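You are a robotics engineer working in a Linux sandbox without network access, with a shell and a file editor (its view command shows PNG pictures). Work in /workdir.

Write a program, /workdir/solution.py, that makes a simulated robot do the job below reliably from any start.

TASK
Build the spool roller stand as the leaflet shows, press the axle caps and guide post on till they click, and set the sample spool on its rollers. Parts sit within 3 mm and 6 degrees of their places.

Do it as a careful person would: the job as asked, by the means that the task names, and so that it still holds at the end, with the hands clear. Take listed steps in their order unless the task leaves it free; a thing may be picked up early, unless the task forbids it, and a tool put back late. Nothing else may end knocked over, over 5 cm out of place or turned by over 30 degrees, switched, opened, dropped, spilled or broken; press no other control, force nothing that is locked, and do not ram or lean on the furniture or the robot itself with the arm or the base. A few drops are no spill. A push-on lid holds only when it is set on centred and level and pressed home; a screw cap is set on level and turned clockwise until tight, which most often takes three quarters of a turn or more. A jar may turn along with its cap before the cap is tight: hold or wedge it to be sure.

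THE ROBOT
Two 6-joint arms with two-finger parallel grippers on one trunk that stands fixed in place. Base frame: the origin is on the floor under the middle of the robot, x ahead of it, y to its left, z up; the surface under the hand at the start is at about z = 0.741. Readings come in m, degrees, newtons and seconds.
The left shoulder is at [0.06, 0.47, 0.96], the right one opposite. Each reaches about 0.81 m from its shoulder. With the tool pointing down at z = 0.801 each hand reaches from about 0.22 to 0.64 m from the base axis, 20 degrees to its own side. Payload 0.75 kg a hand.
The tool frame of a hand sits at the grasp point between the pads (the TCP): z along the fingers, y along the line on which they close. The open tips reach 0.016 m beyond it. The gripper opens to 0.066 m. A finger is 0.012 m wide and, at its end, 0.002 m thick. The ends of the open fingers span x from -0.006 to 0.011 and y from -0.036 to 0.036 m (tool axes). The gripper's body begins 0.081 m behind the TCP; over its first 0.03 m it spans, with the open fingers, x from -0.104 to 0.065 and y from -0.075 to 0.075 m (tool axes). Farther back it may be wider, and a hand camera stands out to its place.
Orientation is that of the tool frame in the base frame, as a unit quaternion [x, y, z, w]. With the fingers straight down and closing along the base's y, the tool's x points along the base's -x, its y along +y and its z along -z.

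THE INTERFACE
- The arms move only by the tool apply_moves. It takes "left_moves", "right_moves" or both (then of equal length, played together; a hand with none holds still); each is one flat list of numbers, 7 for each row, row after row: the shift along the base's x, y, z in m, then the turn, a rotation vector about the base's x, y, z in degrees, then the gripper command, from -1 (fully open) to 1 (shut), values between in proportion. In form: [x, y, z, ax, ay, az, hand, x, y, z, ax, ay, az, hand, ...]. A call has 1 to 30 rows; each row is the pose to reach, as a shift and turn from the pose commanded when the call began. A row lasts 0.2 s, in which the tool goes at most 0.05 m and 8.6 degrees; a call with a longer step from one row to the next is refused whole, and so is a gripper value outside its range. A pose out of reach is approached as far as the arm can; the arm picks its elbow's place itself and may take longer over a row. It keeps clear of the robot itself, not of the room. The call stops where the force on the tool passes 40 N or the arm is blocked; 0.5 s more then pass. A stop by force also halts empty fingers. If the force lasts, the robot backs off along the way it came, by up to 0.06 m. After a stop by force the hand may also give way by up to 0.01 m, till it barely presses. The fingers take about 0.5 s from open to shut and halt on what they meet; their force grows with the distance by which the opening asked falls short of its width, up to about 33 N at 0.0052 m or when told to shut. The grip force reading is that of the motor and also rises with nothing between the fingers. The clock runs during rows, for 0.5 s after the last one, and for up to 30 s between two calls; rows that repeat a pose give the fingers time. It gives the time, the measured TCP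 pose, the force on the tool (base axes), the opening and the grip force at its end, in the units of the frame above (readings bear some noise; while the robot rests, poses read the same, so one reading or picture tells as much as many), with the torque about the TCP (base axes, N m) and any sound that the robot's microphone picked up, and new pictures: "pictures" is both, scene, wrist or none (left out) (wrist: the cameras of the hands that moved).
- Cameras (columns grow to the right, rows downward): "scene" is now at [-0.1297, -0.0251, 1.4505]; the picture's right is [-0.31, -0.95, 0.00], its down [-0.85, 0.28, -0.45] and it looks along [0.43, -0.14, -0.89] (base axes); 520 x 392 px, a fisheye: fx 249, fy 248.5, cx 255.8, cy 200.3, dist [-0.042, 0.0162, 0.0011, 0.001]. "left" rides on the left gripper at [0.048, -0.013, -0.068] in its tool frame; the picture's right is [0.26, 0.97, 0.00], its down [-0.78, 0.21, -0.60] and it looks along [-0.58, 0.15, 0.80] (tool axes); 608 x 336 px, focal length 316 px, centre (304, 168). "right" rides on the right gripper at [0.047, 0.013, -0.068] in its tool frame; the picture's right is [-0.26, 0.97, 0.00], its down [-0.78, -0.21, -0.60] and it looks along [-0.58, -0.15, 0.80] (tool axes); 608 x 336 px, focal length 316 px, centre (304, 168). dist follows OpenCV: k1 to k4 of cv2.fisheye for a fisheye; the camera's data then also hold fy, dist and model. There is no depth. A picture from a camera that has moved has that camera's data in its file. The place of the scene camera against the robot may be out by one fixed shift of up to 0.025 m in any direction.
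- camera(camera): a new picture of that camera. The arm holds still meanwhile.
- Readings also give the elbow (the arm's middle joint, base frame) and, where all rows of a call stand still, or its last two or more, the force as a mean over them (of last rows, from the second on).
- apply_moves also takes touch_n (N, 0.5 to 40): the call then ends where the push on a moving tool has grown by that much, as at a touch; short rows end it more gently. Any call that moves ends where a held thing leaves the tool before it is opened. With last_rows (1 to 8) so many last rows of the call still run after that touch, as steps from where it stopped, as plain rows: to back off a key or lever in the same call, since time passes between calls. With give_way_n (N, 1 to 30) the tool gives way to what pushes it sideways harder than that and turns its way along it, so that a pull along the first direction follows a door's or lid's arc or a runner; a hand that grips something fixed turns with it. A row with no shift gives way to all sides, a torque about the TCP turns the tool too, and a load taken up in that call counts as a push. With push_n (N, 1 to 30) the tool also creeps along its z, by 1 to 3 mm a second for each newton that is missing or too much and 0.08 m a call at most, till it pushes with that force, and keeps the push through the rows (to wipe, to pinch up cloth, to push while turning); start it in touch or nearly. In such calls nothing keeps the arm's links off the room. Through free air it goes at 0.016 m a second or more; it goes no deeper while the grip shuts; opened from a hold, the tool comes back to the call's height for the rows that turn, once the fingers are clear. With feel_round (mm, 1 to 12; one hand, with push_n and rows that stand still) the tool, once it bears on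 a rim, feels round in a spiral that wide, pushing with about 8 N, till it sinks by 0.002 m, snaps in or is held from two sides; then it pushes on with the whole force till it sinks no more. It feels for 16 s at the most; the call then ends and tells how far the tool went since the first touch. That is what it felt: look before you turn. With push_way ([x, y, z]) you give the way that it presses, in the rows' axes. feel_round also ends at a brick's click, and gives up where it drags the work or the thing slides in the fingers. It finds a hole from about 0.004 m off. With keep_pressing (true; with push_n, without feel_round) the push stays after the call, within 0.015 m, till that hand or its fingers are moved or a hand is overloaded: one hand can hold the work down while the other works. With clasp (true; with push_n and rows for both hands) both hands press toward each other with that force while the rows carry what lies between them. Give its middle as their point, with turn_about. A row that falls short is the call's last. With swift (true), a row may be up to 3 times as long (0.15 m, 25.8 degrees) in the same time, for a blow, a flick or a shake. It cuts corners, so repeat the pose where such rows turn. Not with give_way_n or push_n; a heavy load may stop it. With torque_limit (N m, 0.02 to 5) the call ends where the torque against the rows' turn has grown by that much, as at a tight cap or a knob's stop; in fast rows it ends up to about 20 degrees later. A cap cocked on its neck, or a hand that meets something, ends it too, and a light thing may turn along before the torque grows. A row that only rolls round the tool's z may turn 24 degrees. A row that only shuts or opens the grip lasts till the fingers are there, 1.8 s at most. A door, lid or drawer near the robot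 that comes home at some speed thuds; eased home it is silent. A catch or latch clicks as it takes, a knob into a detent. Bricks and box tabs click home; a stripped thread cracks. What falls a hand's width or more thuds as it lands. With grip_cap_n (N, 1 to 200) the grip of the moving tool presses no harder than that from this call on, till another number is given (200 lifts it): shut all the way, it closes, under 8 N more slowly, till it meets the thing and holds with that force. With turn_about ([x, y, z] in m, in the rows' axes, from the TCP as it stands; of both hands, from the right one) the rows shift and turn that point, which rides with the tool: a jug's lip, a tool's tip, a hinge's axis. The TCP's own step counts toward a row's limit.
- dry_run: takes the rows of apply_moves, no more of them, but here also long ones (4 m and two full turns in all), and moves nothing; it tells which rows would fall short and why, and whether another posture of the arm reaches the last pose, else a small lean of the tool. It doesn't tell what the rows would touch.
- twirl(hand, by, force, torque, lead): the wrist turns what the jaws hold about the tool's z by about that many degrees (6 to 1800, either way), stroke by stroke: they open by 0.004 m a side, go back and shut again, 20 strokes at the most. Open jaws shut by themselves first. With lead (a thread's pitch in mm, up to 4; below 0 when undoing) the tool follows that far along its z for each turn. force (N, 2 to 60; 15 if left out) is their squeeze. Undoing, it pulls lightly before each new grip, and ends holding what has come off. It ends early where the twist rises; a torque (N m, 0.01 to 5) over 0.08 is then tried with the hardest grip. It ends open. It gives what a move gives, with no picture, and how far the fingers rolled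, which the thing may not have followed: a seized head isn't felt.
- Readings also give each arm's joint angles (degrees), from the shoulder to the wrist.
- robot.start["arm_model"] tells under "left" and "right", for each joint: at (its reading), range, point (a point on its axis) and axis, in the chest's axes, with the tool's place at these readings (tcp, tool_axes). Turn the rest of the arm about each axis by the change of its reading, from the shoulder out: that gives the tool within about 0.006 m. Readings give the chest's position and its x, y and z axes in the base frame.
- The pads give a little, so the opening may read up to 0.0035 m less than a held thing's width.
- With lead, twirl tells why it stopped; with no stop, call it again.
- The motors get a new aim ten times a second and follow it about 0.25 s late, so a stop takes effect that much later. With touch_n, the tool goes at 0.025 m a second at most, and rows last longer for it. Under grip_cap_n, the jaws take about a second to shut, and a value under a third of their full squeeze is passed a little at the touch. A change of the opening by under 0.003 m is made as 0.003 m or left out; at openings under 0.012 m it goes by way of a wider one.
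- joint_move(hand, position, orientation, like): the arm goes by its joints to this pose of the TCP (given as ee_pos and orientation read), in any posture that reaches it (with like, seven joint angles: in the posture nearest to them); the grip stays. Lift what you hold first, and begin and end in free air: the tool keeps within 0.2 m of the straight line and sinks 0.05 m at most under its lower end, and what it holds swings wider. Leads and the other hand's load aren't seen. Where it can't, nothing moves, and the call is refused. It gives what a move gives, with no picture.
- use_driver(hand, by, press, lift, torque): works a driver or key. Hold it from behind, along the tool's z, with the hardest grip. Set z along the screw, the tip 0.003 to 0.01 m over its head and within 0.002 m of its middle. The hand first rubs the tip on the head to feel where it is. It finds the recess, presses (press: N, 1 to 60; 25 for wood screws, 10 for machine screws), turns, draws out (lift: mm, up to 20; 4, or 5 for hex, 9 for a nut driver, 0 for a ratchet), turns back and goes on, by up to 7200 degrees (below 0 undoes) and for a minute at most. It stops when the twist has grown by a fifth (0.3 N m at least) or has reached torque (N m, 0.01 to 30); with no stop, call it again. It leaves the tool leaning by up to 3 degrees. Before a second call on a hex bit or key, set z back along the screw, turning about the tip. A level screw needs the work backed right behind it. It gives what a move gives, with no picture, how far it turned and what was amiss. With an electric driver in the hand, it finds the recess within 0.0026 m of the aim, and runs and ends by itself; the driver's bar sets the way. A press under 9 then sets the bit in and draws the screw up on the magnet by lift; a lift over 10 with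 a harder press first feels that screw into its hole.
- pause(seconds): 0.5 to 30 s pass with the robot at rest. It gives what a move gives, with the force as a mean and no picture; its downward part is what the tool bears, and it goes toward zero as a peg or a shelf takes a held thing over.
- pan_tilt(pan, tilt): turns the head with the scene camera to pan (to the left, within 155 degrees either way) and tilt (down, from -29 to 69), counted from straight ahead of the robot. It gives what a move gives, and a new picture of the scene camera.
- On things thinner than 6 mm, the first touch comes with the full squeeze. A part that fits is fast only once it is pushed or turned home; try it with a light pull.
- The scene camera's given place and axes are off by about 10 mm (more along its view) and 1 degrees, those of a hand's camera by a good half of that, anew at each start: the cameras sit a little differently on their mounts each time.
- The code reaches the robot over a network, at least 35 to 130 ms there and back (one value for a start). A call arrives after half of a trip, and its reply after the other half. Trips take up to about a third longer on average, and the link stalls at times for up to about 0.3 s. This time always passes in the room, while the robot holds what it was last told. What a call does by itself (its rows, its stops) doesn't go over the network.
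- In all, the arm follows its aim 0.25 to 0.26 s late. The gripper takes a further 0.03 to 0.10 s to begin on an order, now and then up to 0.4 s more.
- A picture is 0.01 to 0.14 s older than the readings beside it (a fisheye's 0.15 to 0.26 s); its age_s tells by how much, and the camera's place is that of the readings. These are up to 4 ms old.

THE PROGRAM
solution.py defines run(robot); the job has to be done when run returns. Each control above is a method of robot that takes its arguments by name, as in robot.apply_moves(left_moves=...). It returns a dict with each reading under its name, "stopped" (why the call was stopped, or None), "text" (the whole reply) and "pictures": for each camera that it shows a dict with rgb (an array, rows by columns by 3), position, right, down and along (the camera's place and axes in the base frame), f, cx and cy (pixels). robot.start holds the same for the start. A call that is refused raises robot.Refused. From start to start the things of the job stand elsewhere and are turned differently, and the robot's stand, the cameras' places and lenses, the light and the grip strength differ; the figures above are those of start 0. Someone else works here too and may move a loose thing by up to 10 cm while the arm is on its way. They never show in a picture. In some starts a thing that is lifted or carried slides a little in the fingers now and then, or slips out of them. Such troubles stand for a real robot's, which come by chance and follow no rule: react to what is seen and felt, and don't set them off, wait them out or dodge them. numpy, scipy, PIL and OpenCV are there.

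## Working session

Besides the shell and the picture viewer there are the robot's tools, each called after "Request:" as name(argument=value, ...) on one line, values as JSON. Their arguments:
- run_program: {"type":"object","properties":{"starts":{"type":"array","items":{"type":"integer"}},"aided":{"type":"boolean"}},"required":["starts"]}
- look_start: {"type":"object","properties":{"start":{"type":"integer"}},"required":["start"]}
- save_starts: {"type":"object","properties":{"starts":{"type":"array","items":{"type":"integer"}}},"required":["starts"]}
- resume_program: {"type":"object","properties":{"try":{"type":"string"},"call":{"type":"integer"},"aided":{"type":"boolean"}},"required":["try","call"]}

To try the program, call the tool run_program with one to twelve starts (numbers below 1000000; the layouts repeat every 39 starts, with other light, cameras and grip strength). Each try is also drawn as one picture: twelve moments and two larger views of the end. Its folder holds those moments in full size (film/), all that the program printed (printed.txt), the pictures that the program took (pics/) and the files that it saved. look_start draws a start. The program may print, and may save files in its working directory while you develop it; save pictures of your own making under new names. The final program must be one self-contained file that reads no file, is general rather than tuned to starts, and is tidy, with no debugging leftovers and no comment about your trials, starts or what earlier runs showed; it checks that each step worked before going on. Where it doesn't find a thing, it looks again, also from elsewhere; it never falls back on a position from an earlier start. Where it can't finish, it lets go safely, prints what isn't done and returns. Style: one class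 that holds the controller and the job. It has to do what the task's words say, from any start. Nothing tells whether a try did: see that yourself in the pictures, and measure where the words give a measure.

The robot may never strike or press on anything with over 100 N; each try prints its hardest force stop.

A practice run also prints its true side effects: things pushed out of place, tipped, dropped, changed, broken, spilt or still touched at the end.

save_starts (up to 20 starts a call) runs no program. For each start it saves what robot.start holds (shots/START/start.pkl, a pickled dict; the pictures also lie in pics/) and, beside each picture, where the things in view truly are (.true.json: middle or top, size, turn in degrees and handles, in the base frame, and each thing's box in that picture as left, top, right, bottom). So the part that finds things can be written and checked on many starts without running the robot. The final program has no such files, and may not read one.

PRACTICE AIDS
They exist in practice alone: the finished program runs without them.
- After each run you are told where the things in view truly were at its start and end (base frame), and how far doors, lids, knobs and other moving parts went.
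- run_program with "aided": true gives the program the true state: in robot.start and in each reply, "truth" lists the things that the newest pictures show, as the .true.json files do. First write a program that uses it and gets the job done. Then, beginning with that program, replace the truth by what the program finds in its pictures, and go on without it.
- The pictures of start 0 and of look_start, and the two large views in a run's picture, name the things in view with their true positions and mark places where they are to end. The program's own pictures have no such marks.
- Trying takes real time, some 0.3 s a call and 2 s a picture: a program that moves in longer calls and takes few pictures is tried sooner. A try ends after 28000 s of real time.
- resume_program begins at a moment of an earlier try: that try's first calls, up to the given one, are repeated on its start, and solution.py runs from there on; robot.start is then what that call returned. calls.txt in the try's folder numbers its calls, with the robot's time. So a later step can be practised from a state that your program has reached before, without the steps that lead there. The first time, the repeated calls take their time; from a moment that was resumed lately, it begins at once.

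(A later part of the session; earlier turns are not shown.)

```bash
cd /workdir && ls && wc -l src/* && cat tools/x2.py && cat tools/resume.py
```

```text
build.sh
pics
runs
shots
solution.py
src
start0
tools
v
   73 src/10_head.py
   93 src/20_arm.py
   91 src/30_solids.py
  135 src/40_parts.py
  238 src/50_vision.py
   86 src/60_plan.py
  160 src/70_control.py
  204 src/72_look.py
  243 src/74_handle.py
   60 src/76_job.py
 1383 total


def rel(b, y):
    T = LAST.truth; B = [t for t in T if t['name'] == 'roller stand base'][0]; F = inv(pose([*B['centre'][:2], B['foot_top_z'][0]], Z * B['yaw'] * DEG)); s = f"B{B['centre'][1]*1000:.0f}"
    for t in T:
        p = apply(F, t['centre']) / MM - [0, y, 24]
        if TN.get(t['name']) in (BEARING, AXLE, ROLLER) and abs(p[1]) < 15 and abs(p[0]) < 130 and (TN[t['name']] is AXLE or p[2] > .5 or abs(t['tilt'] - 90) > 1):
            s += f" |{p[0]:.0f} {p[1]:.0f} {p[2]:.0f} t{t['tilt']-90}"
    return s
def insert(self, arm, grip, step, seat, backing):
    low = 0; helper = self.other(arm)
    def go(out, free=False, trim=0):
        T = self.base.pose @ pose((step.way * out + trim) * MM) @ step.seat @ at(50, 0, 0, -Y * low * 0.56) @ at(-50) @ inv(step.seat) @ seat
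        self.drive(arm, inverse(arm.side, self.holding_at(arm, T)), free)
        return apply(inv(self.base.pose @ step.seat) @ arm.load.pose, [step.nose, 50 * MM * X]) / MM + [[52, 0, low], [-50, 0, 0]]
    self.line_up(arm, grip, step, seat)
    opts = []
    for lean, way in product((0, 10, 20, 30, 40), (1, -1)):
        g = pinches((36.5, step.seat[1, 3] / MM, 34), Y, 0, [-lean], ways=[way])[0]; tips = apply(g.tool, FINGERTIPS + np.outer([5, -5], X) * MM)
        T = self.base.pose @ pose((apply(g.tool, FINGERTIPS) - tips[tips[:, 2].argmin()]) * (lean > 0)) @ g.tool
        if is_clear(helper.side, T, 9, self.fence + hand_bodies(self.holding_at(arm, self.base.pose @ at(40) @ seat), 20), self.table, 8 * MM): opts.append((float(strain(helper.side, T)), lean, way, T))
    c, lean, way, T = min(opts, key=lambda o: o[0]); print(round(c, 1), lean, way)
    self.set_fingers(helper, 9); self.travel(helper, T @ BACK_OFF); self.glide(helper, pose(Z * 4 * MM) @ T, within=.8 * MM); self.glide(helper, pose(-Z * MM) @ T, free=False)
    helper.push = -Z * 14; self.drive(helper, helper.q, False); print('pin', gap(T, helper.pose)[:3] / MM)
    for k in range(3): go(106, True); go(97, True)
    out, force, trim, stride = 97, 0, np.zeros(3), 5
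    def wiggle(r):
        J = self.base.pose[:3, :3].T @ jacobian(arm.side, arm.q, apply(arm.load.pose, step.nose))[:3, 3:]
        a = np.linspace(0, 1, 30); R = r * MM * np.sin(np.pi * a); P = np.c_[0 * a, R * np.cos(a * 8 * np.pi), R * np.sin(a * 8 * np.pi)]
        self.send(arm, arm.aim + np.c_[0 * P, P[:, 1:] @ inv(J[1:, :2]).T, 0 * a])
        return apply(inv(self.base.pose @ step.seat) @ arm.load.pose, [step.nose, 50 * MM * X]) / MM + [[52, 0, low], [-50, 0, 0]]
    for k in range(22):
        arm.push = self.base.pose[:3, :3] @ -step.way * force
        if force > 12: helper.push = -Z * 20 - arm.push * .5; self.drive(helper, helper.q, False)
        n, h = go(out - stride, trim=trim); trim[1:] -= 0.4 * h[1:]; gain = out - h[0]; w = ''
        if gain < max(stride - 1.5, 1.5):
            w = f'w{h[0]:.1f}'; n, h = wiggle(1.5); gain = out - h[0]
        out = h[0]
        self.look(helper); print(f'F{force:.0f} {w} o{out:.1f} h{h[1]:.1f},{h[2]:.1f} n{n[1]:.1f},{n[2]:.1f}', rel(self, step.seat[1, 3] / MM))
        if out < 55 or force > 26: break
        if gain < max(stride - 1.5, 1.5): force, stride = force * 1.25 + .7, 1
        else: force, stride = max(0, force - max(gain - stride, 0) * .5 - .3), 4
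    if out > 3: raise RuntimeError('end')
    self.ease_off(arm); self.release(helper, backing.grip)
    if self.done == 7: Builder.insert = insert0
insert0, Builder.insert = Builder.insert, insert
# resume.py RUN step [extra.py]: builds a solution.py that carries on from that step
import sys,glob,pickle,os
d=sorted(glob.glob(f'/workdir/runs/{sys.argv[1]}*'))[-1]; n,data=pickle.load(open(d+'/log.pkl','rb'))['states'][int(sys.argv[2])]
open('/tmp/res.py','w').write(f'\n\nRESUME = {data!r}\n'+(open(sys.argv[3]).read() if len(sys.argv)>3 else '')); os.system('/workdir/build.sh /tmp/res.py'); print(os.path.basename(d),'call',n)
```

```bash
cd /workdir && cat src/10_head.py src/30_solids.py src/40_parts.py
```

```text
"""Builds the spool roller stand with two arms.

The hand cameras fit solid models of the parts to their pictures, so every grasp and every
insertion is aimed by what the hand sees, not by what its motors read. Lengths are in metres and
angles in radians; the solid models are written in millimetres.
"""
from functools import cache
from itertools import product, tee
from types import SimpleNamespace as Record

import cv2
import numpy as np
from numpy.linalg import inv, norm
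from scipy.linalg import block_diag
from scipy.spatial.transform import Rotation

MM = 0.001
DEG = np.pi / 180
X, Y, Z = np.eye(3)
HANDS = ('left', 'right')


# ---------------------------------------------------------------- poses

def pose(shift=(0, 0, 0), turn=(0, 0, 0)):
    """The 4 x 4 matrix of a rotation vector followed by a shift."""
    T = np.eye(4)
    T[:3, :3] = cv2.Rodrigues(np.array(turn, float))[0]
    T[:3, 3] = shift
    return T


def nudge(step):
    """The pose of six numbers: a shift and a rotation vector."""
    return pose(step[:3], step[3:])


def twist(T):
    """The shift and rotation vector of a pose."""
    return np.r_[T[:3, 3], Rotation.from_matrix(T[:3, :3]).as_rotvec()]


def apply(T, points):
    return np.asarray(points) @ T[:3, :3].T + T[:3, 3]


def gap(A, B):
    """Shift and turn that lead from pose A to pose B, in the axes that both are given in."""
    return np.r_[B[:3, 3] - A[:3, 3], twist(B @ inv(A))[3:]]


def moved(T, step):
    """Pose T shifted, and turned about its own origin, in the axes that it is given in."""
    result = pose(turn=step[3:]) @ T
    result[:3, 3] = T[:3, 3] + step[:3]
    return result


def frame(origin, z, y):
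    """The pose with this z axis whose y axis lies nearest to the given one."""
    x = unit(np.cross(y, z))
    return np.vstack([np.c_[x, np.cross(unit(z), x), unit(z), origin], [0, 0, 0, 1]])


def turns(axis, count):
    """So many evenly spaced turns about an axis."""
    return np.array([pose(turn=axis * 2 * np.pi * k / count) for k in range(count)])


def unit(v):
    return v / (norm(v, axis=-1, keepdims=True) + 1e-12)


# ---------------------------------------------------------------- solid models

def prism(axis, low, high, outline, far_outline=None):
    """A convex solid between two outlines across an axis, as its two rings of corners."""
    rings = (low, outline), (high, outline if far_outline is None else far_outline)
    return np.vstack([np.insert(np.array(ring, float), axis, at, axis=1) for at, ring in rings])


def rectangle(a0, a1, b0, b1):
    return [(a0, b0), (a1, b0), (a1, b1), (a0, b1)]


def box(x0, x1, y0, y1, z0, z1):
    return prism(2, z0, z1, rectangle(x0, x1, y0, y1))


def polygon(radius, corners=24):
    angles = np.arange(corners) * 2 * np.pi / corners
    return radius * np.c_[np.cos(angles), np.sin(angles)]


def cylinder(radius, low, high, far_radius=None, corners=24):
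    """A cylinder or cone along x."""
    return prism(0, low, high, polygon(radius, corners), polygon(far_radius or radius, corners))


def make_shape(spacing, **solids_by_colour):
    """The union of convex solids: their bounding planes, and points along the edges that lie bare."""
    solids, colours, planes, edges = [], [], [], []
    for colour, group in solids_by_colour.items():
        for corners in group:
            corners, n = corners * MM, len(corners) // 2
            ring = np.arange(n)
            after = (ring + 1) % n
            a, b, c = corners[np.vstack([np.c_[ring, after, after + n], ring[:3] * n // 3, ring[:3] * n // 3 + n]).T]
            normals = unit(np.cross(unit(b - a), unit(c - a)))
            normals *= np.sign(((a - corners.mean(0)) * normals).sum(1))[:, None]
            for i, j in zip(ring, after):
                for start, end, face in (i, i + n, ring[i - 1]), (i, j, n), (i + n, j + n, n + 1):
                    run = corners[end] - corners[start]
                    count = max(1, int(norm(run) / (spacing * MM)))
                    edges += [np.r_[corners[start] + run * (k + 0.5) / count, unit(run), normals[i], normals[face],
                                    len(solids)] for k in range(count)]
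            planes.append(np.c_[normals, -(normals * a).sum(1)])
            solids.append(corners)
            colours.append(colour)
    shape = Record(spacing=spacing * MM, solids=solids, colours=np.array(colours), corners=np.vstack(solids),
                   planes=np.vstack(planes).astype(np.float32), starts=np.cumsum([0] + [len(p) for p in planes[:-1]]))
    shape.radius, shape.low, shape.high = norm(shape.corners, axis=1).max(), shape.corners.min(0), shape.corners.max(0)
    points, runs, one, other, solid = np.split(np.array(edges), [3, 6, 9, 12], axis=1)
    bare = np.ones(len(points), bool)
    for face, beyond in (one, other), (other, one):
        outward = unit(beyond - face * (face * beyond).sum(1, keepdims=True))
        bare &= distance(shape, points + 0.1 * MM * outward - 0.002 * MM * face) > 0
    shape.points, shape.runs, shape.faces = points[bare], runs[bare], np.array([one[bare], other[bare]])
    shape.paint = shape.colours[solid[bare, 0].astype(int)]
    return shape


def distance(shape, points):
    """About how far points lie outside a shape; negative inside."""
    heights = points.astype(np.float32) @ shape.planes[:, :3].T + shape.planes[:, 3]
    return np.maximum.reduceat(heights, shape.starts, axis=-1).min(-1)


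def touches(shape, points, margin):
    """Whether any of the points comes within a margin of a shape."""
    near = points[((points > shape.low - margin) & (points < shape.high + margin)).all(1)]
    return len(near) > 0 and distance(shape, near).min() < margin


def collide(shape, T, other, U, margin):
    """Whether two shapes at their poses come within a margin of each other."""
    sides = (shape, other, inv(T) @ U), (other, shape, inv(U) @ T)
    for a, b, relative in sides:
        corners = apply(relative, b.corners)
        if (corners.min(0) > a.high + margin).any() or (corners.max(0) < a.low - margin).any():
            return False
    return any(touches(a, apply(relative, b.points), margin) for a, b, relative in sides)


def cast(shape, eye, points):
    """The share of the way from the eye to each point at which the ray enters the shape, or infinity."""
    slopes = (points - eye).astype(np.float32) @ shape.planes[:, :3].T
    slopes[slopes == 0] = 1e-12
    shares = -(shape.planes[:, :3] @ eye + shape.planes[:, 3] + 0.02 * MM).astype(np.float32) / slopes
    enter = np.maximum.reduceat(np.where(slopes < 0, shares, 0), shape.starts, axis=1)
    leave = np.minimum.reduceat(np.where(slopes > 0, shares, np.inf), shape.starts, axis=1)
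    return np.where(enter < leave, enter, np.inf).min(1)


# ---------------------------------------------------------------- the hand and the kit

FINGERTIPS = np.array([3.7, 0, 16]) * MM


def finger_solids(opening):
    tip = prism(2, -36, 16, rectangle(-19.97, 19.07, 5.14, 24.61), rectangle(-1.26, 8.73, 0, 1.56))
    root = prism(1, 5.1, 27, [(19, -36), (30, -51), (33, -60), (30, -70), (-31, -70), (-20, -36)])
    return [[(solid + Y * opening / 2) * [1, side, 1] for side in (1, -1)] for solid in (tip, root)]


@cache
def finger_shape(opening):
    """The fingers as the hand's camera sees them, at an opening in millimetres."""
    tips, roots = finger_solids(opening)
    return make_shape(1.5, black=tips, unseen=roots)


@cache
def hand_shapes(opening):
    """The fingers and, with room to spare, the camera, rail, bracket and wrist."""
    body = [box(30, 67, -27, 27, -110, -63), box(-35, 35, -81, 81, -135, -66), box(-108, 0, -30, 30, -130, -77),
            prism(2, -240, -110, polygon(48, 8))]
    return [make_shape(3, black=sum(finger_solids(opening), [])), make_shape(8, black=body)]


def vee(thickness, length, height, mouth, bottom):
    """A V block across x; the first, second and fourth measures are halves."""
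    return [prism(0, -thickness, thickness, [(0, 3), (s * length, 3), (s * length, height), (s * mouth, height),
                                             (0, bottom)]) for s in (1, -1)]


def pocket():
    """A V block between two notched and chamfered walls."""
    wall = np.array([(3.92, 3), (6.83, 3), (6.83, 25), (5.25, 25), (3.92, 21.16)])
    return (vee(3.92, 16.16, 21.66, 13.25, 8) + [box(s * 3.92, s * 6.83, -5.57, 5.57, 3, 17.67) for s in (1, -1)]
            + [prism(1, e * 5.57, e * 16.16, wall * [s, 1]) for e, s in product((1, -1), repeat=2)])


def socket():
    wall = np.array([(6.25, 3), (9.43, 3), (9.43, 17.69), (7.33, 17.69), (6.25, 16.19)])
    return [prism(axis, -9.43, 9.43, wall * [s, 1]) - Y * 67.05 for axis, s in product((0, 1), (1, -1))]


def pairs(solids, x, ys, z=0):
    """Copies of solids on both sides of the middle, in rows."""
    return [solid + [s * x, y, z] for solid, s, y in product(solids, (1, -1), ys)]


def at(x=0, y=0, z=0, turn=(0, 0, 0)):
    """A pose in millimetres and degrees."""
    return pose(np.array([x, y, z]) * MM, np.radians(turn))


def pinches(point, closing, width, leans, beyond=0, cost=0, spare=9, ways=(1, -1)):
    """Grips from above that close on a point, lean about the closing line and reach beyond the point."""
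    grips = []
    for lean, way in product(leans, ways):
        along = apply(pose(turn=closing * lean * DEG), -Z)
        tool = frame((point + along * beyond) * MM, along, way * closing) @ pose(-FINGERTIPS)
        grips.append(Record(tool=tool, width=width * MM, opening=round(width + spare), cost=cost))
    return grips


def make_kind(name, colour, shape, rests, grips=(), alike=turns(X, 1), freedom=None, weight=0.2, holds=()):
    """A kind of thing: how it looks, rests on a table and is gripped, which turns leave it alike or are free."""
    return Record(name=name, colour=colour, shape=shape, rests=rests, grips=grips, alike=alike,
                  freedom=alike if freedom is None else freedom, weight=weight, holds=holds)


ROUND = turns(X, 48)
BEARING = make_kind(
    'bearing', 'blue', make_shape(1, steel=[cylinder(10.9, -3.4, 3.4)],
                                  blue=[cylinder(9.4, s * 3.3, s * 3.5) for s in (1, -1)]),
    rests=[at(z=3.5, turn=Y * 90), at(z=11)], alike=ROUND,
    grips=[grip for beyond, cost in ((-5, 0), (-6, 0.3), (-7, 1))
           for grip in pinches((0, 0, 0), X, 7, [0], beyond, cost, ways=[1])])
ROLLER = make_kind(
    'roller', 'purple', make_shape(1.5, purple=[cylinder(11.86, -25.15, 25.15), cylinder(14.72, 25.15, 27.77),
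                                                cylinder(14.72, -27.77, -25.15)]),
    rests=[at(z=15), at(z=28, turn=Y * 90)], alike=ROUND,
    grips=pinches((0, 0, 0), Y, 24, range(-50, 51, 10), 5, ways=[1]))
for two_ended in BEARING, ROLLER:
    two_ended.alike = two_ended.freedom = np.vstack([ROUND, ROUND @ at(turn=Z * 180)])
AXLE = make_kind(
    'axle', 'orange', make_shape(1.5, orange=[cylinder(9.7, 42, 56, corners=6)],
                                 steel=[cylinder(3.7, -52, 42, corners=16), cylinder(1.6, -55.5, -52, 3.7, 16)]),
    rests=[at(z=6.5, turn=Y * -2.8)], alike=turns(X, 6), freedom=ROUND, weight=0.4,
    grips=pinches((50, 0, 0), Y, 19.5, range(-30, 46, 5), 4))
CAP = make_kind(
    'axle cap', 'black', make_shape(1, black=[cylinder(9.85, -6.16, 6.16, corners=6)]
                                    + [cylinder(9.85, s * 6.16, s * 6.95, 8.9, 6) for s in (1, -1)]),
    rests=[at(z=8.5), at(z=7, turn=Y * 90), at(z=7, turn=Y * -90)], alike=turns(X, 6), freedom=ROUND,
    grips=pinches((-1.5, 0, 0), Y, 19.5, range(-45, 46, 10), 3))
POST = make_kind(
    'guide post', 'orange', make_shape(1, orange=[box(-6, 6, -6, 6, -32.6, 23.4),
                                                  prism(1, -6.01, 6.01, polygon(9.9)) + Z * 23.4]),
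    rests=[at(z=33.5), at(z=6, turn=X * 90), at(z=8.3, turn=Y * 86)], alike=turns(Z, 2),
    grips=pinches((0, 0, 8), Y, 12, range(-50, 51, 10), spare=14))
SPOOL = make_kind(
    'spool', 'green', make_shape(4, black=[cylinder(70, s * 20.2, s * 22.5, corners=48) for s in (1, -1)],
                                 green=[cylinder(57, -20.2, 20.2, corners=48)]),
    rests=[at(z=70)], alike=ROUND, weight=2.5, grips=pinches((0, 0, 0), X, 45, [0], -38, spare=20))
BASE = make_kind(
    'base', 'yellow', make_shape(2, yellow=[box(-42.6, 42.6, -79.6, 79.6, 2.26, 4.68)] + socket() + pairs(
        pocket(), 35.95, (-20, 60)) + pairs(vee(3.06, 13.96, 16.73, 10.92, 5.6), 17.05, (-20, 60))),
    rests=[at()], weight=0.8,
    grips=[grip for point, closing, width, cost in (
        ((0, -67, 11), X, 19, 0.6), ((0, -67, 11), Y, 19, 0.3), ((36, -20, 12), X, 14, 0), ((-36, -20, 12), X, 14, 0),
        ((36, -20, 13), Y, 32, 0), ((-36, -20, 13), Y, 32, 0), ((36, 60, 12), X, 14, 0.5), ((-36, 60, 12), X, 14, 0.5),
        ((36, 60, 13), Y, 32, 0.3), ((-36, 60, 13), Y, 32, 0.3))
        for grip in pinches(point, closing, width, range(-48, 49, 12), cost=cost, spare=8)])
BEARING_RACK = make_kind(
    'bearing rack', 'purple', make_shape(2.5, grey=[box(-75.3, 75.3, -130.2, 130.2, 1, 3)] + pairs(
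        pocket(), 36, (-105, -40), -4) + pairs(vee(3.06, 13.96, 16.73, 10.92, 5.6), 17.05, (30, 100), -1.1)),
    rests=[at()], holds=[(BEARING, at(x, y, 20)) for y in (-105, -40) for x in (36, -36)]
    + [(ROLLER, at(0, y, 22)) for y in (30, 100)])
AXLE_RACK = make_kind(
    'axle rack', 'green', make_shape(2.5, grey=[box(-75.5, 75.5, -125.2, 125.2, 1, 3)]
                                     + pairs(vee(3, 9, 19.1, 6, 12.8), 30, (-108, -55))),
    rests=[at()], holds=[(AXLE, at(3, y, 18)) for y in (-108, -55)] + [(SPOOL, at(0, 53.3, 74))])
LEAFLET = make_shape(20, unseen=[prism(0, -450, 450, [(0, 0), (250, 0), (250, 280), (180, 280)])])

WHOLE = Record(kind=BASE, seat=at(), way=Z)
# The leaflet's steps: a part's seat on the base, the way out of it, how far out it is free,
# its leading point, and the most newtons that it is pushed with.
STEPS = [Record(kind=kind, seat=seat, way=way, depth=depth * MM, nose=nose * MM, force=force)
         for kind, seats, way, depth, nose, force in (
             (BEARING, [at(x, y, 24) for y in (60, -20) for x in (36, -36)], Z, 13, 0 * X, 0),
             (ROLLER, [at(0, y, 23) for y in (60, -20)], Z, 18, 0 * X, 0),
             (AXLE, [at(1, y, 23.8) for y in (60, -20)], X, 96, -52 * X, 12),
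             (CAP, [at(-51, y, 24) for y in (60, -20)], -X, 12, 0 * X, 32),
             (POST, [at(0, -67, 38.5)], Z, 13, -33 * Z, 32),
             (SPOOL, [at(0, 20, 96)], Z, 10, 0 * X, 0)) for seat in seats]
```

```bash
cd /workdir && cat src/20_arm.py src/60_plan.py src/70_control.py
```

```text
# ---------------------------------------------------------------- the arms

SHOULDER = {'left': np.array([0.06, 0.47, 0.96]), 'right': np.array([0.06, -0.47, 0.96])}
LINKS = np.array([[0, 0, 0], [0, 0, 0], [0.05955, 0, 0.3], [0, 0, 0.3], [0, 0, 0], [0, 0, 0]])
AXES = np.array([Z, Y, Y, Z, Y, Z])
TOOL_LENGTH = 0.19974
JOINT_SIGNS = {'left': np.array([-1, 1, 1, -1, 1, -1]), 'right': np.ones(6)}
JOINT_LOW = np.radians([-120, -80, 30, -130, 14, -168])
JOINT_HIGH = np.radians([120, 66, 165, 130, 122, 168])
STIFFNESS = np.array([1.25, 4.7, 3.8, 1.2, 1.85, 0.25]) / DEG


def chain(side, q):
    """The frames of the six joints and of the tool."""
    frames, T = [], pose(SHOULDER[side])
    for link, axis, angle in zip(LINKS, AXES, q):
        T = T @ pose(link, axis * angle)
        frames.append(T)
    return np.array(frames + [T @ pose(Z * TOOL_LENGTH)])


def forward(side, q):
    return chain(side, q)[6]


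def jacobian(side, q, point):
    """The shift and turn that each joint gives to a point that rides with the tool."""
    frames = chain(side, q)[:6]
    axes = np.einsum('jab,jb->ja', frames[:, :3, :3], AXES)
    return np.hstack([np.cross(axes, point - frames[:, :3, 3]), axes]).T


def sag(side, q):
    """How far the arm's own weight bends each joint."""
    frames = chain(side, q)
    limbs = [unit(frames[2, :3, 3] - frames[1, :3, 3]), frames[2, :3, 2], frames[6, :3, 2]]
    moments = [[0, 5.6, 0, 0, 0, 0], [0, 2.1, 2.1, 0, 0, 0], [0, 0.5, 0.5, 0.5, 0.5, 0]]
    return (np.cross(limbs, -Z) @ jacobian(side, q, 0)[3:] * moments).sum(0) / STIFFNESS


def friction(side, q):
    """How far each joint trails its motor when it slides."""
    return np.radians([0.28, 0.27, 0.2, 0.08, 0.08, 0.24]) + abs(sag(side, q)) * [0, 0.38, 0.38, 0, 0, 0]


def softness(side, q, way):
    """How far the fingertips yield along a direction for each newton."""
    return ((way @ jacobian(side, q, apply(forward(side, q), FINGERTIPS))[:3]) ** 2 / STIFFNESS).sum()


def inverse(side, T):
    """Joint angles, elbow up and wrist unflipped, for a tool pose or an array of them."""
    wrist = T[..., :3, 3] - TOOL_LENGTH * T[..., :3, 2] - SHOULDER[side]
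    upper, lower, span = norm(LINKS[2]), norm(LINKS[3]), norm(wrist, axis=-1)
    crook = np.arctan2(LINKS[2, 0], LINKS[2, 2])
    waist = np.arctan2(wrist[..., 1], wrist[..., 0])
    shoulder = np.arccos(wrist[..., 2] / span) - crook - np.arccos(
        np.clip((span ** 2 + upper ** 2 - lower ** 2) / (2 * span * upper), -1, 1))
    elbow = crook + np.arccos(np.clip((span ** 2 - upper ** 2 - lower ** 2) / (2 * upper * lower), -1, 1))
    pitch = shoulder + elbow
    forearm = np.stack([np.cos(waist) * np.sin(pitch), np.sin(waist) * np.sin(pitch), np.cos(pitch)], -1)
    hinge = np.stack([-np.sin(waist), np.cos(waist), 0 * waist], -1)
    R = np.stack([np.cross(hinge, forearm), hinge, forearm], -2) @ T[..., :3, :3]
    return np.stack([waist, shoulder, elbow, np.arctan2(R[..., 1, 2], R[..., 0, 2]),
                     np.arccos(np.clip(R[..., 2, 2], -1, 1)), np.arctan2(R[..., 2, 1], -R[..., 2, 0])], -1)


def strain(side, T):
    """How awkward tool poses are: stretched, leaning or near a joint's end. Infinite out of reach."""
    q = inverse(side, T)
    leeway = np.minimum(q - JOINT_LOW, JOINT_HIGH - q).min(-1)
    cramps = [(70 * DEG - q[..., 2]) / (28 * DEG), 1.5 - q[..., 4] / (20 * DEG), 1.5 - leeway / (8 * DEG)]
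    cost = (np.maximum(cramps, 0) ** 2).sum(0) + 0.05 * (q[..., 3] ** 2 + q[..., 5] ** 2) + 2 * (1 + T[..., 2, 2])
    return np.where(leeway > 0, cost, np.inf)


def row_count(side, a, b):
    """How many rows of a moderate length lead from one set of joint angles to another."""
    tools = [forward(side, q) for q in np.linspace(a, b, 7)]
    steps = np.array([gap(T, U) for T, U in zip(tools, tools[1:])]).reshape(6, 2, 3)
    return 6 * (norm(steps, axis=2) / [40 * MM, 7.5 * DEG]).max()


def read_joints(side, reply):
    """The joint readings, sharpened by the finer reading of the tool's pose."""
    q = np.radians(np.delete(reply[side + '_joint angles'], 2)) * JOINT_SIGNS[side]
    tool = pose(reply[side + '_ee_pos'], Rotation.from_quat(reply[side + '_orientation']).as_rotvec())
    weight = np.repeat([1 / (0.07 * MM), 1 / (0.05 * DEG)], 3)
    rows = np.vstack([jacobian(side, q, tool[:3, 3]) * weight[:, None], np.eye(6) / (0.035 * DEG)])
    misfit = np.r_[gap(forward(side, q), tool) * weight, np.zeros(6)]
    return q + np.linalg.lstsq(rows, misfit, rcond=None)[0]


# ---------------------------------------------------------------- planning

BACK_OFF = pose(-Z * 45 * MM)
LIFT = Z * 32 * MM
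RUN_UP = 8 * MM


def hand_bodies(tool, opening):
    return [(shape, tool) for shape in hand_shapes(opening)]


def is_clear(side, tool, opening, obstacles, table, margin=0.5 * MM, loads=()):
    """Whether hand, forearm and loads keep a margin from the table and from (shape, pose) obstacles."""
    bodies = hand_bodies(tool, opening) + [(shape, tool @ T) for shape, T in loads]
    if min(apply(T, shape.corners)[:, 2].min() for shape, T in bodies) < table + margin:
        return False
    forearm = np.linspace(*chain(side, inverse(side, tool))[2:4, :3, 3], 12)
    return not any(any(collide(shape, T, other, U, margin) for shape, T in bodies)
                   or touches(other, apply(inv(U), forearm), 45 * MM) for other, U in obstacles)


def make_station(kind, poses, way_out, table, obstacles, seat=()):
    """A place where a thing is gripped or let go in any of these poses, with the strain of each hand and grip.

    The bodies of the seat may touch the thing, but not the hand.
    """
    tools = poses @ np.array([grip.tool for grip in kind.grips])[:, None]
    upright = tools[..., 2, 2] < -0.5
    way = np.array([tools[upright], tools[upright] @ BACK_OFF, pose(way_out) @ tools[upright]])
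    costs = np.full((2,) + upright.shape, np.inf)
    costs[:, upright] = [strain(side, way).max(0) for side in HANDS]
    return Record(kind=kind, poses=poses, way_out=way_out, table=table, obstacles=obstacles, seat=list(seat),
                  costs=costs, checked=np.zeros(costs.shape, bool))


def serves(side, grip, T, station):
    """Whether the hand gets to and from a thing at pose T, both empty and with the thing."""
    tool, shape, bodies = T @ grip.tool, station.kind.shape, station.seat + station.obstacles
    carried = [pose(station.way_out * share) @ tool for share in (1, 0.5)]
    loads = [(shape, inv(grip.tool))] if station.way_out.any() else []
    return (is_clear(side, carried[0], grip.opening, station.obstacles, station.table, 4 * MM, loads)
            and all(is_clear(side, U, grip.opening, bodies + [(shape, T)], station.table) for U in (tool, tool @ BACK_OFF))
            and all(is_clear(side, U, grip.opening, bodies, station.table) for U in carried))


def grip_costs(*stations):
    """For each hand and grip, the least cost of serving all stations that is not ruled out yet."""
    return sum(station.costs.min(2) for station in stations) + [grip.cost for grip in stations[0].kind.grips]


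def choose_grip(*stations, limit=np.inf):
    """The best hand and grip that serve all stations, with the thing's pose at each; or None."""
    while True:
        costs = grip_costs(*stations)
        hand, number = np.unravel_index(costs.argmin(), costs.shape)
        plan = Record(cost=costs.min(), side=HANDS[hand], grip=stations[0].kind.grips[number], poses=[])
        if plan.cost >= limit:
            return None
        for station in stations:
            choice = hand, number, station.costs[hand, number].argmin()
            plan.poses.append(station.poses[choice[2]])
            if not (station.checked[choice] or serves(plan.side, plan.grip, plan.poses[-1], station)):
                station.costs[choice] = np.inf
                break
            station.checked[choice] = True
        else:
            return plan


def free_spots(kind, outline, obstacles, table, pitch, yaws):
    """The poses in which a thing stands apart from all obstacles, with its middle inside an outline."""
    def cells(points):
        return np.clip(points[..., :2] / (2 * MM) + 600, 0, 1199).astype(np.int32)

    inside, taken = np.zeros((2, 1200, 1200), np.uint8)
    cv2.fillConvexPoly(inside, cv2.convexHull(cells(outline)), 1)
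    for shape, T in obstacles:
        cv2.fillConvexPoly(taken, cv2.convexHull(cells(apply(T, shape.corners))), 1)
    firm, free = ~grown(1 - inside, 12).T, (grown(inside, 20) & ~grown(taken, 5)).T
    middles = np.array([(x, y, table) for x, y in product(np.arange(-1, 1, pitch), repeat=2)])
    poses = np.array([pose(middle) @ yaws @ kind.rests[0]
                      for middle in middles[firm[tuple(cells(middles).T)]]]).reshape(-1, 4, 4)
    rim = np.array(list(product(*np.linspace(kind.shape.low, kind.shape.high, 7).T)))
    return np.array([T for T in poses if free[tuple(cells(apply(T, rim)).T)].all()])


# ---------------------------------------------------------------- the controller and the job

OPEN = 66
PARKED = {side: at(330, y, 1040, Y * 180) for side, y in zip(HANDS, (420, -420))}
ON_TABLE = certainty((20, 20, 0.3, 0.15, 0.15, 10))
ANYHOW = certainty((30, 30, 30, 5, 5, 10))
IN_PLACE = certainty((3, 3, 0.4, 0.2, 0.2, 3))
SLID = certainty((1, 1, 0.01, 0.01, 0.01, 1))
BETWEEN_HANDS = certainty((0.4, 0.4, 0.3, 0.2, 0.2, 0.2))


class Builder:
    """Moves the arms, keeps track of the things on the table and works through the leaflet."""

    def __init__(self, robot):
        self.robot, self.table, self.things, self.fence, self.heard = robot, 0.741, [], [], ''
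        self.base, self.parts, self.outline, self.done = None, [], None, 0
        self.arms = {}
        for side in HANDS:
            picture = robot.start['pictures'][side]
            camera = frame(picture['position'], np.array(picture['along']), picture['down'])
            self.arms[side] = Record(
                side=side, mount=inv(forward(side, read_joints(side, robot.start))) @ camera, pose=np.eye(4),
                offset=np.zeros(6), sureness=np.diag(np.radians([1, 0.4, 0.6, 2, 1.5, 3]) ** -2),
                bias=np.zeros(6), drag=np.zeros(6), lessons=0, push=np.zeros(3), opening=OPEN, load=None)
        self.read(robot.start)

    # ------------------------------------------------------------ moving

    def other(self, arm):
        return self.arms[HANDS[arm.side == 'left']]

    def read(self, reply):
        self.reply = reply
        self.heard += reply['text'].lower()
        for side, arm in self.arms.items():
            before, arm.q = arm.pose, read_joints(side, reply) + arm.offset
            arm.pose, arm.width = forward(side, arm.q), reply[side + '_grip_width']
            if arm.load:
                self.shift(arm.load, arm.pose @ inv(before) @ arm.load.pose)

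    def command(self, arm, q, way):
        """The motor angles that bring the soft joints to q against weight, friction and the wanted push."""
        force = arm.push + Z * (arm.load.kind.weight if arm.load else 0)
        torques = jacobian(arm.side, q, apply(forward(arm.side, q), FINGERTIPS))[:3].T @ force
        lead = torques / STIFFNESS - sag(arm.side, q) + arm.bias + way * (friction(arm.side, q) + arm.drag)
        return q - arm.offset + lead

    def aim_at(self, arm, aim):
        """Sends the motors to these angles outright, which is more exact than by rows."""
        T = forward(arm.side, aim)
        self.read(self.robot.joint_move(hand=arm.side, position=T[:3, 3].tolist(),
                                        orientation=Rotation.from_matrix(T[:3, :3]).as_quat().tolist(),
                                        like=self.reply[arm.side + '_joint angles']))
        arm.aim = aim

    def anchor(self, arm):
        """Tells an arm to stay where it is, so that later rows start from a known command."""
        arm.push = np.zeros(3)
        self.aim_at(arm, self.command(arm, arm.q, 0))

    def heed_stop(self, arm):
        stopped = self.reply['stopped']
        if stopped:
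            self.anchor(arm)
            raise RuntimeError(stopped)

    def send(self, arm, path):
        """Plays motor angles, a row each."""
        for first in range(0, len(path), 30):
            aims = path[first:first + 30]
            steps = np.array([gap(forward(arm.side, arm.aim), forward(arm.side, aim)) for aim in aims])
            rows = np.c_[steps[:, :3], steps[:, 3:] / DEG, np.full(len(aims), 1 - 2 * arm.opening / OPEN)]
            self.read(self.robot.apply_moves(**{arm.side + '_moves': rows.ravel().tolist()}))
            arm.aim = aims[-1]
            self.heed_stop(arm)

    def hop(self, arm, aim):
        """Makes a short move."""
        try:
            self.aim_at(arm, aim)
            self.heed_stop(arm)
        except self.robot.Refused:
            self.send(arm, np.linspace(arm.aim, aim, 4 + int(row_count(arm.side, arm.aim, aim)))[1:])

    def drive(self, arm, q, free=True):
        """Moves an arm straight to joint angles. In free air, what it misses by teaches its bias and drag."""
        way = np.sign(q - arm.q) * (abs(q - arm.q) > 0.03 * DEG)
        first, last = self.command(arm, arm.q, way), self.command(arm, q, way)
        rows = row_count(arm.side, first, last)
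        if rows > 0.1 and abs(first - arm.aim).max() > 0.5 * DEG:
            self.hop(arm, first)
        if rows < 0.5:
            self.hop(arm, last)
        else:
            shares = (1 - np.cos(np.linspace(0, np.pi, 3 + int(1.6 * rows)))) / 2
            self.send(arm, first + np.outer(shares[1:], last - first))
            arm.lessons = 0
        if free:
            arm.lessons += 1
            miss = np.clip(q - arm.q, -0.5 * DEG, 0.5 * DEG) / (min(arm.lessons + 3, 9) if rows < 0.5 else 9)
            arm.bias += miss * abs(way)
            arm.drag += 0.6 * miss * way

    def joints_for(self, arm, T, focus):
        """Joint angles for a tool pose. A slight change is made without the elbow, and is exact at the focus."""
        q = inverse(arm.side, T)
        if abs(q[2] - arm.q[2]) < 0.8 * DEG:
            rows = jacobian(arm.side, q, focus) * np.repeat([1, 0.03], 3)[:, None]
            q += (arm.q[2] - q[2]) * np.insert(-np.linalg.pinv(np.delete(rows, 2, 1)) @ rows[:, 2], 2, 1)
        return q

    def glide(self, arm, T, stride=15 * MM, within=np.inf, focus=None, free=True):
        """Moves the tool along a line in strides, then corrects till the focus is within so much of its place."""
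        focus = apply(T, FINGERTIPS) if focus is None else focus
        start, step = arm.pose, gap(arm.pose, T)
        for share in np.linspace(0, 1, 2 + int(norm(step[:3]) / stride))[1:]:
            U = moved(start, step * share)
            self.drive(arm, self.joints_for(arm, U, focus), free)
        for attempt in range(12):
            if norm(apply(arm.pose @ inv(T), focus) - focus) < within * (1 + attempt / 10):
                break
            self.drive(arm, self.joints_for(arm, T, focus), free)

    def route(self, arm, goal):
        """Joint angles along the lowest way to a tool pose that touches nothing, or None."""
        loads = placed(self.group(arm.load), inv(arm.pose) @ arm.load.pose) if arm.load else []
        obstacles = self.bodies(arm.load) + self.fence + self.hand(self.other(arm))
        ends = np.array([apply(T, FINGERTIPS) for T in (arm.pose, goal)])
        for height in 0, 0.08, 0.11, 0.15, 0.2, 0.26, 0.32:
            knots = [arm.q, inverse(arm.side, goal)]
            for T in arm.pose, goal:
                rise = self.table + height - T[2, 3]
                if rise > 0:
                    above = pose(rise * (Z + 0.25 * unit(SHOULDER[arm.side] - T[:3, 3]) * [1, 1, 0])) @ T
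                    knots.insert(-1, np.clip(inverse(arm.side, above), JOINT_LOW, JOINT_HIGH))
            tools = (forward(arm.side, q) for a, b in zip(knots, knots[1:])
                     for q in np.linspace(a, b, 2 + int(2 * row_count(arm.side, a, b)))[1:])
            if all(is_clear(arm.side, T, round(arm.width / MM), obstacles, self.table,
                            min(15 * MM, 0.2 * norm(ends - apply(T, FINGERTIPS), axis=1).min()), loads) for T in tools):
                return knots[1:]
        return None

    def travel(self, arm, goal):
        knots = self.route(arm, goal)
        if knots is None:
            raise RuntimeError('there is no free way for the hand')
        for q in knots:
            self.drive(arm, q)

    def park(self, arm):
        if norm(gap(arm.pose, PARKED[arm.side])) > 0.05:
            self.travel(arm, PARKED[arm.side])

    def set_fingers(self, arm, opening):
        """Opens the fingers to so many millimetres; 0 grips."""
        if opening != arm.opening:
            arm.opening = opening
            self.send(arm, [arm.aim] * 3)
```

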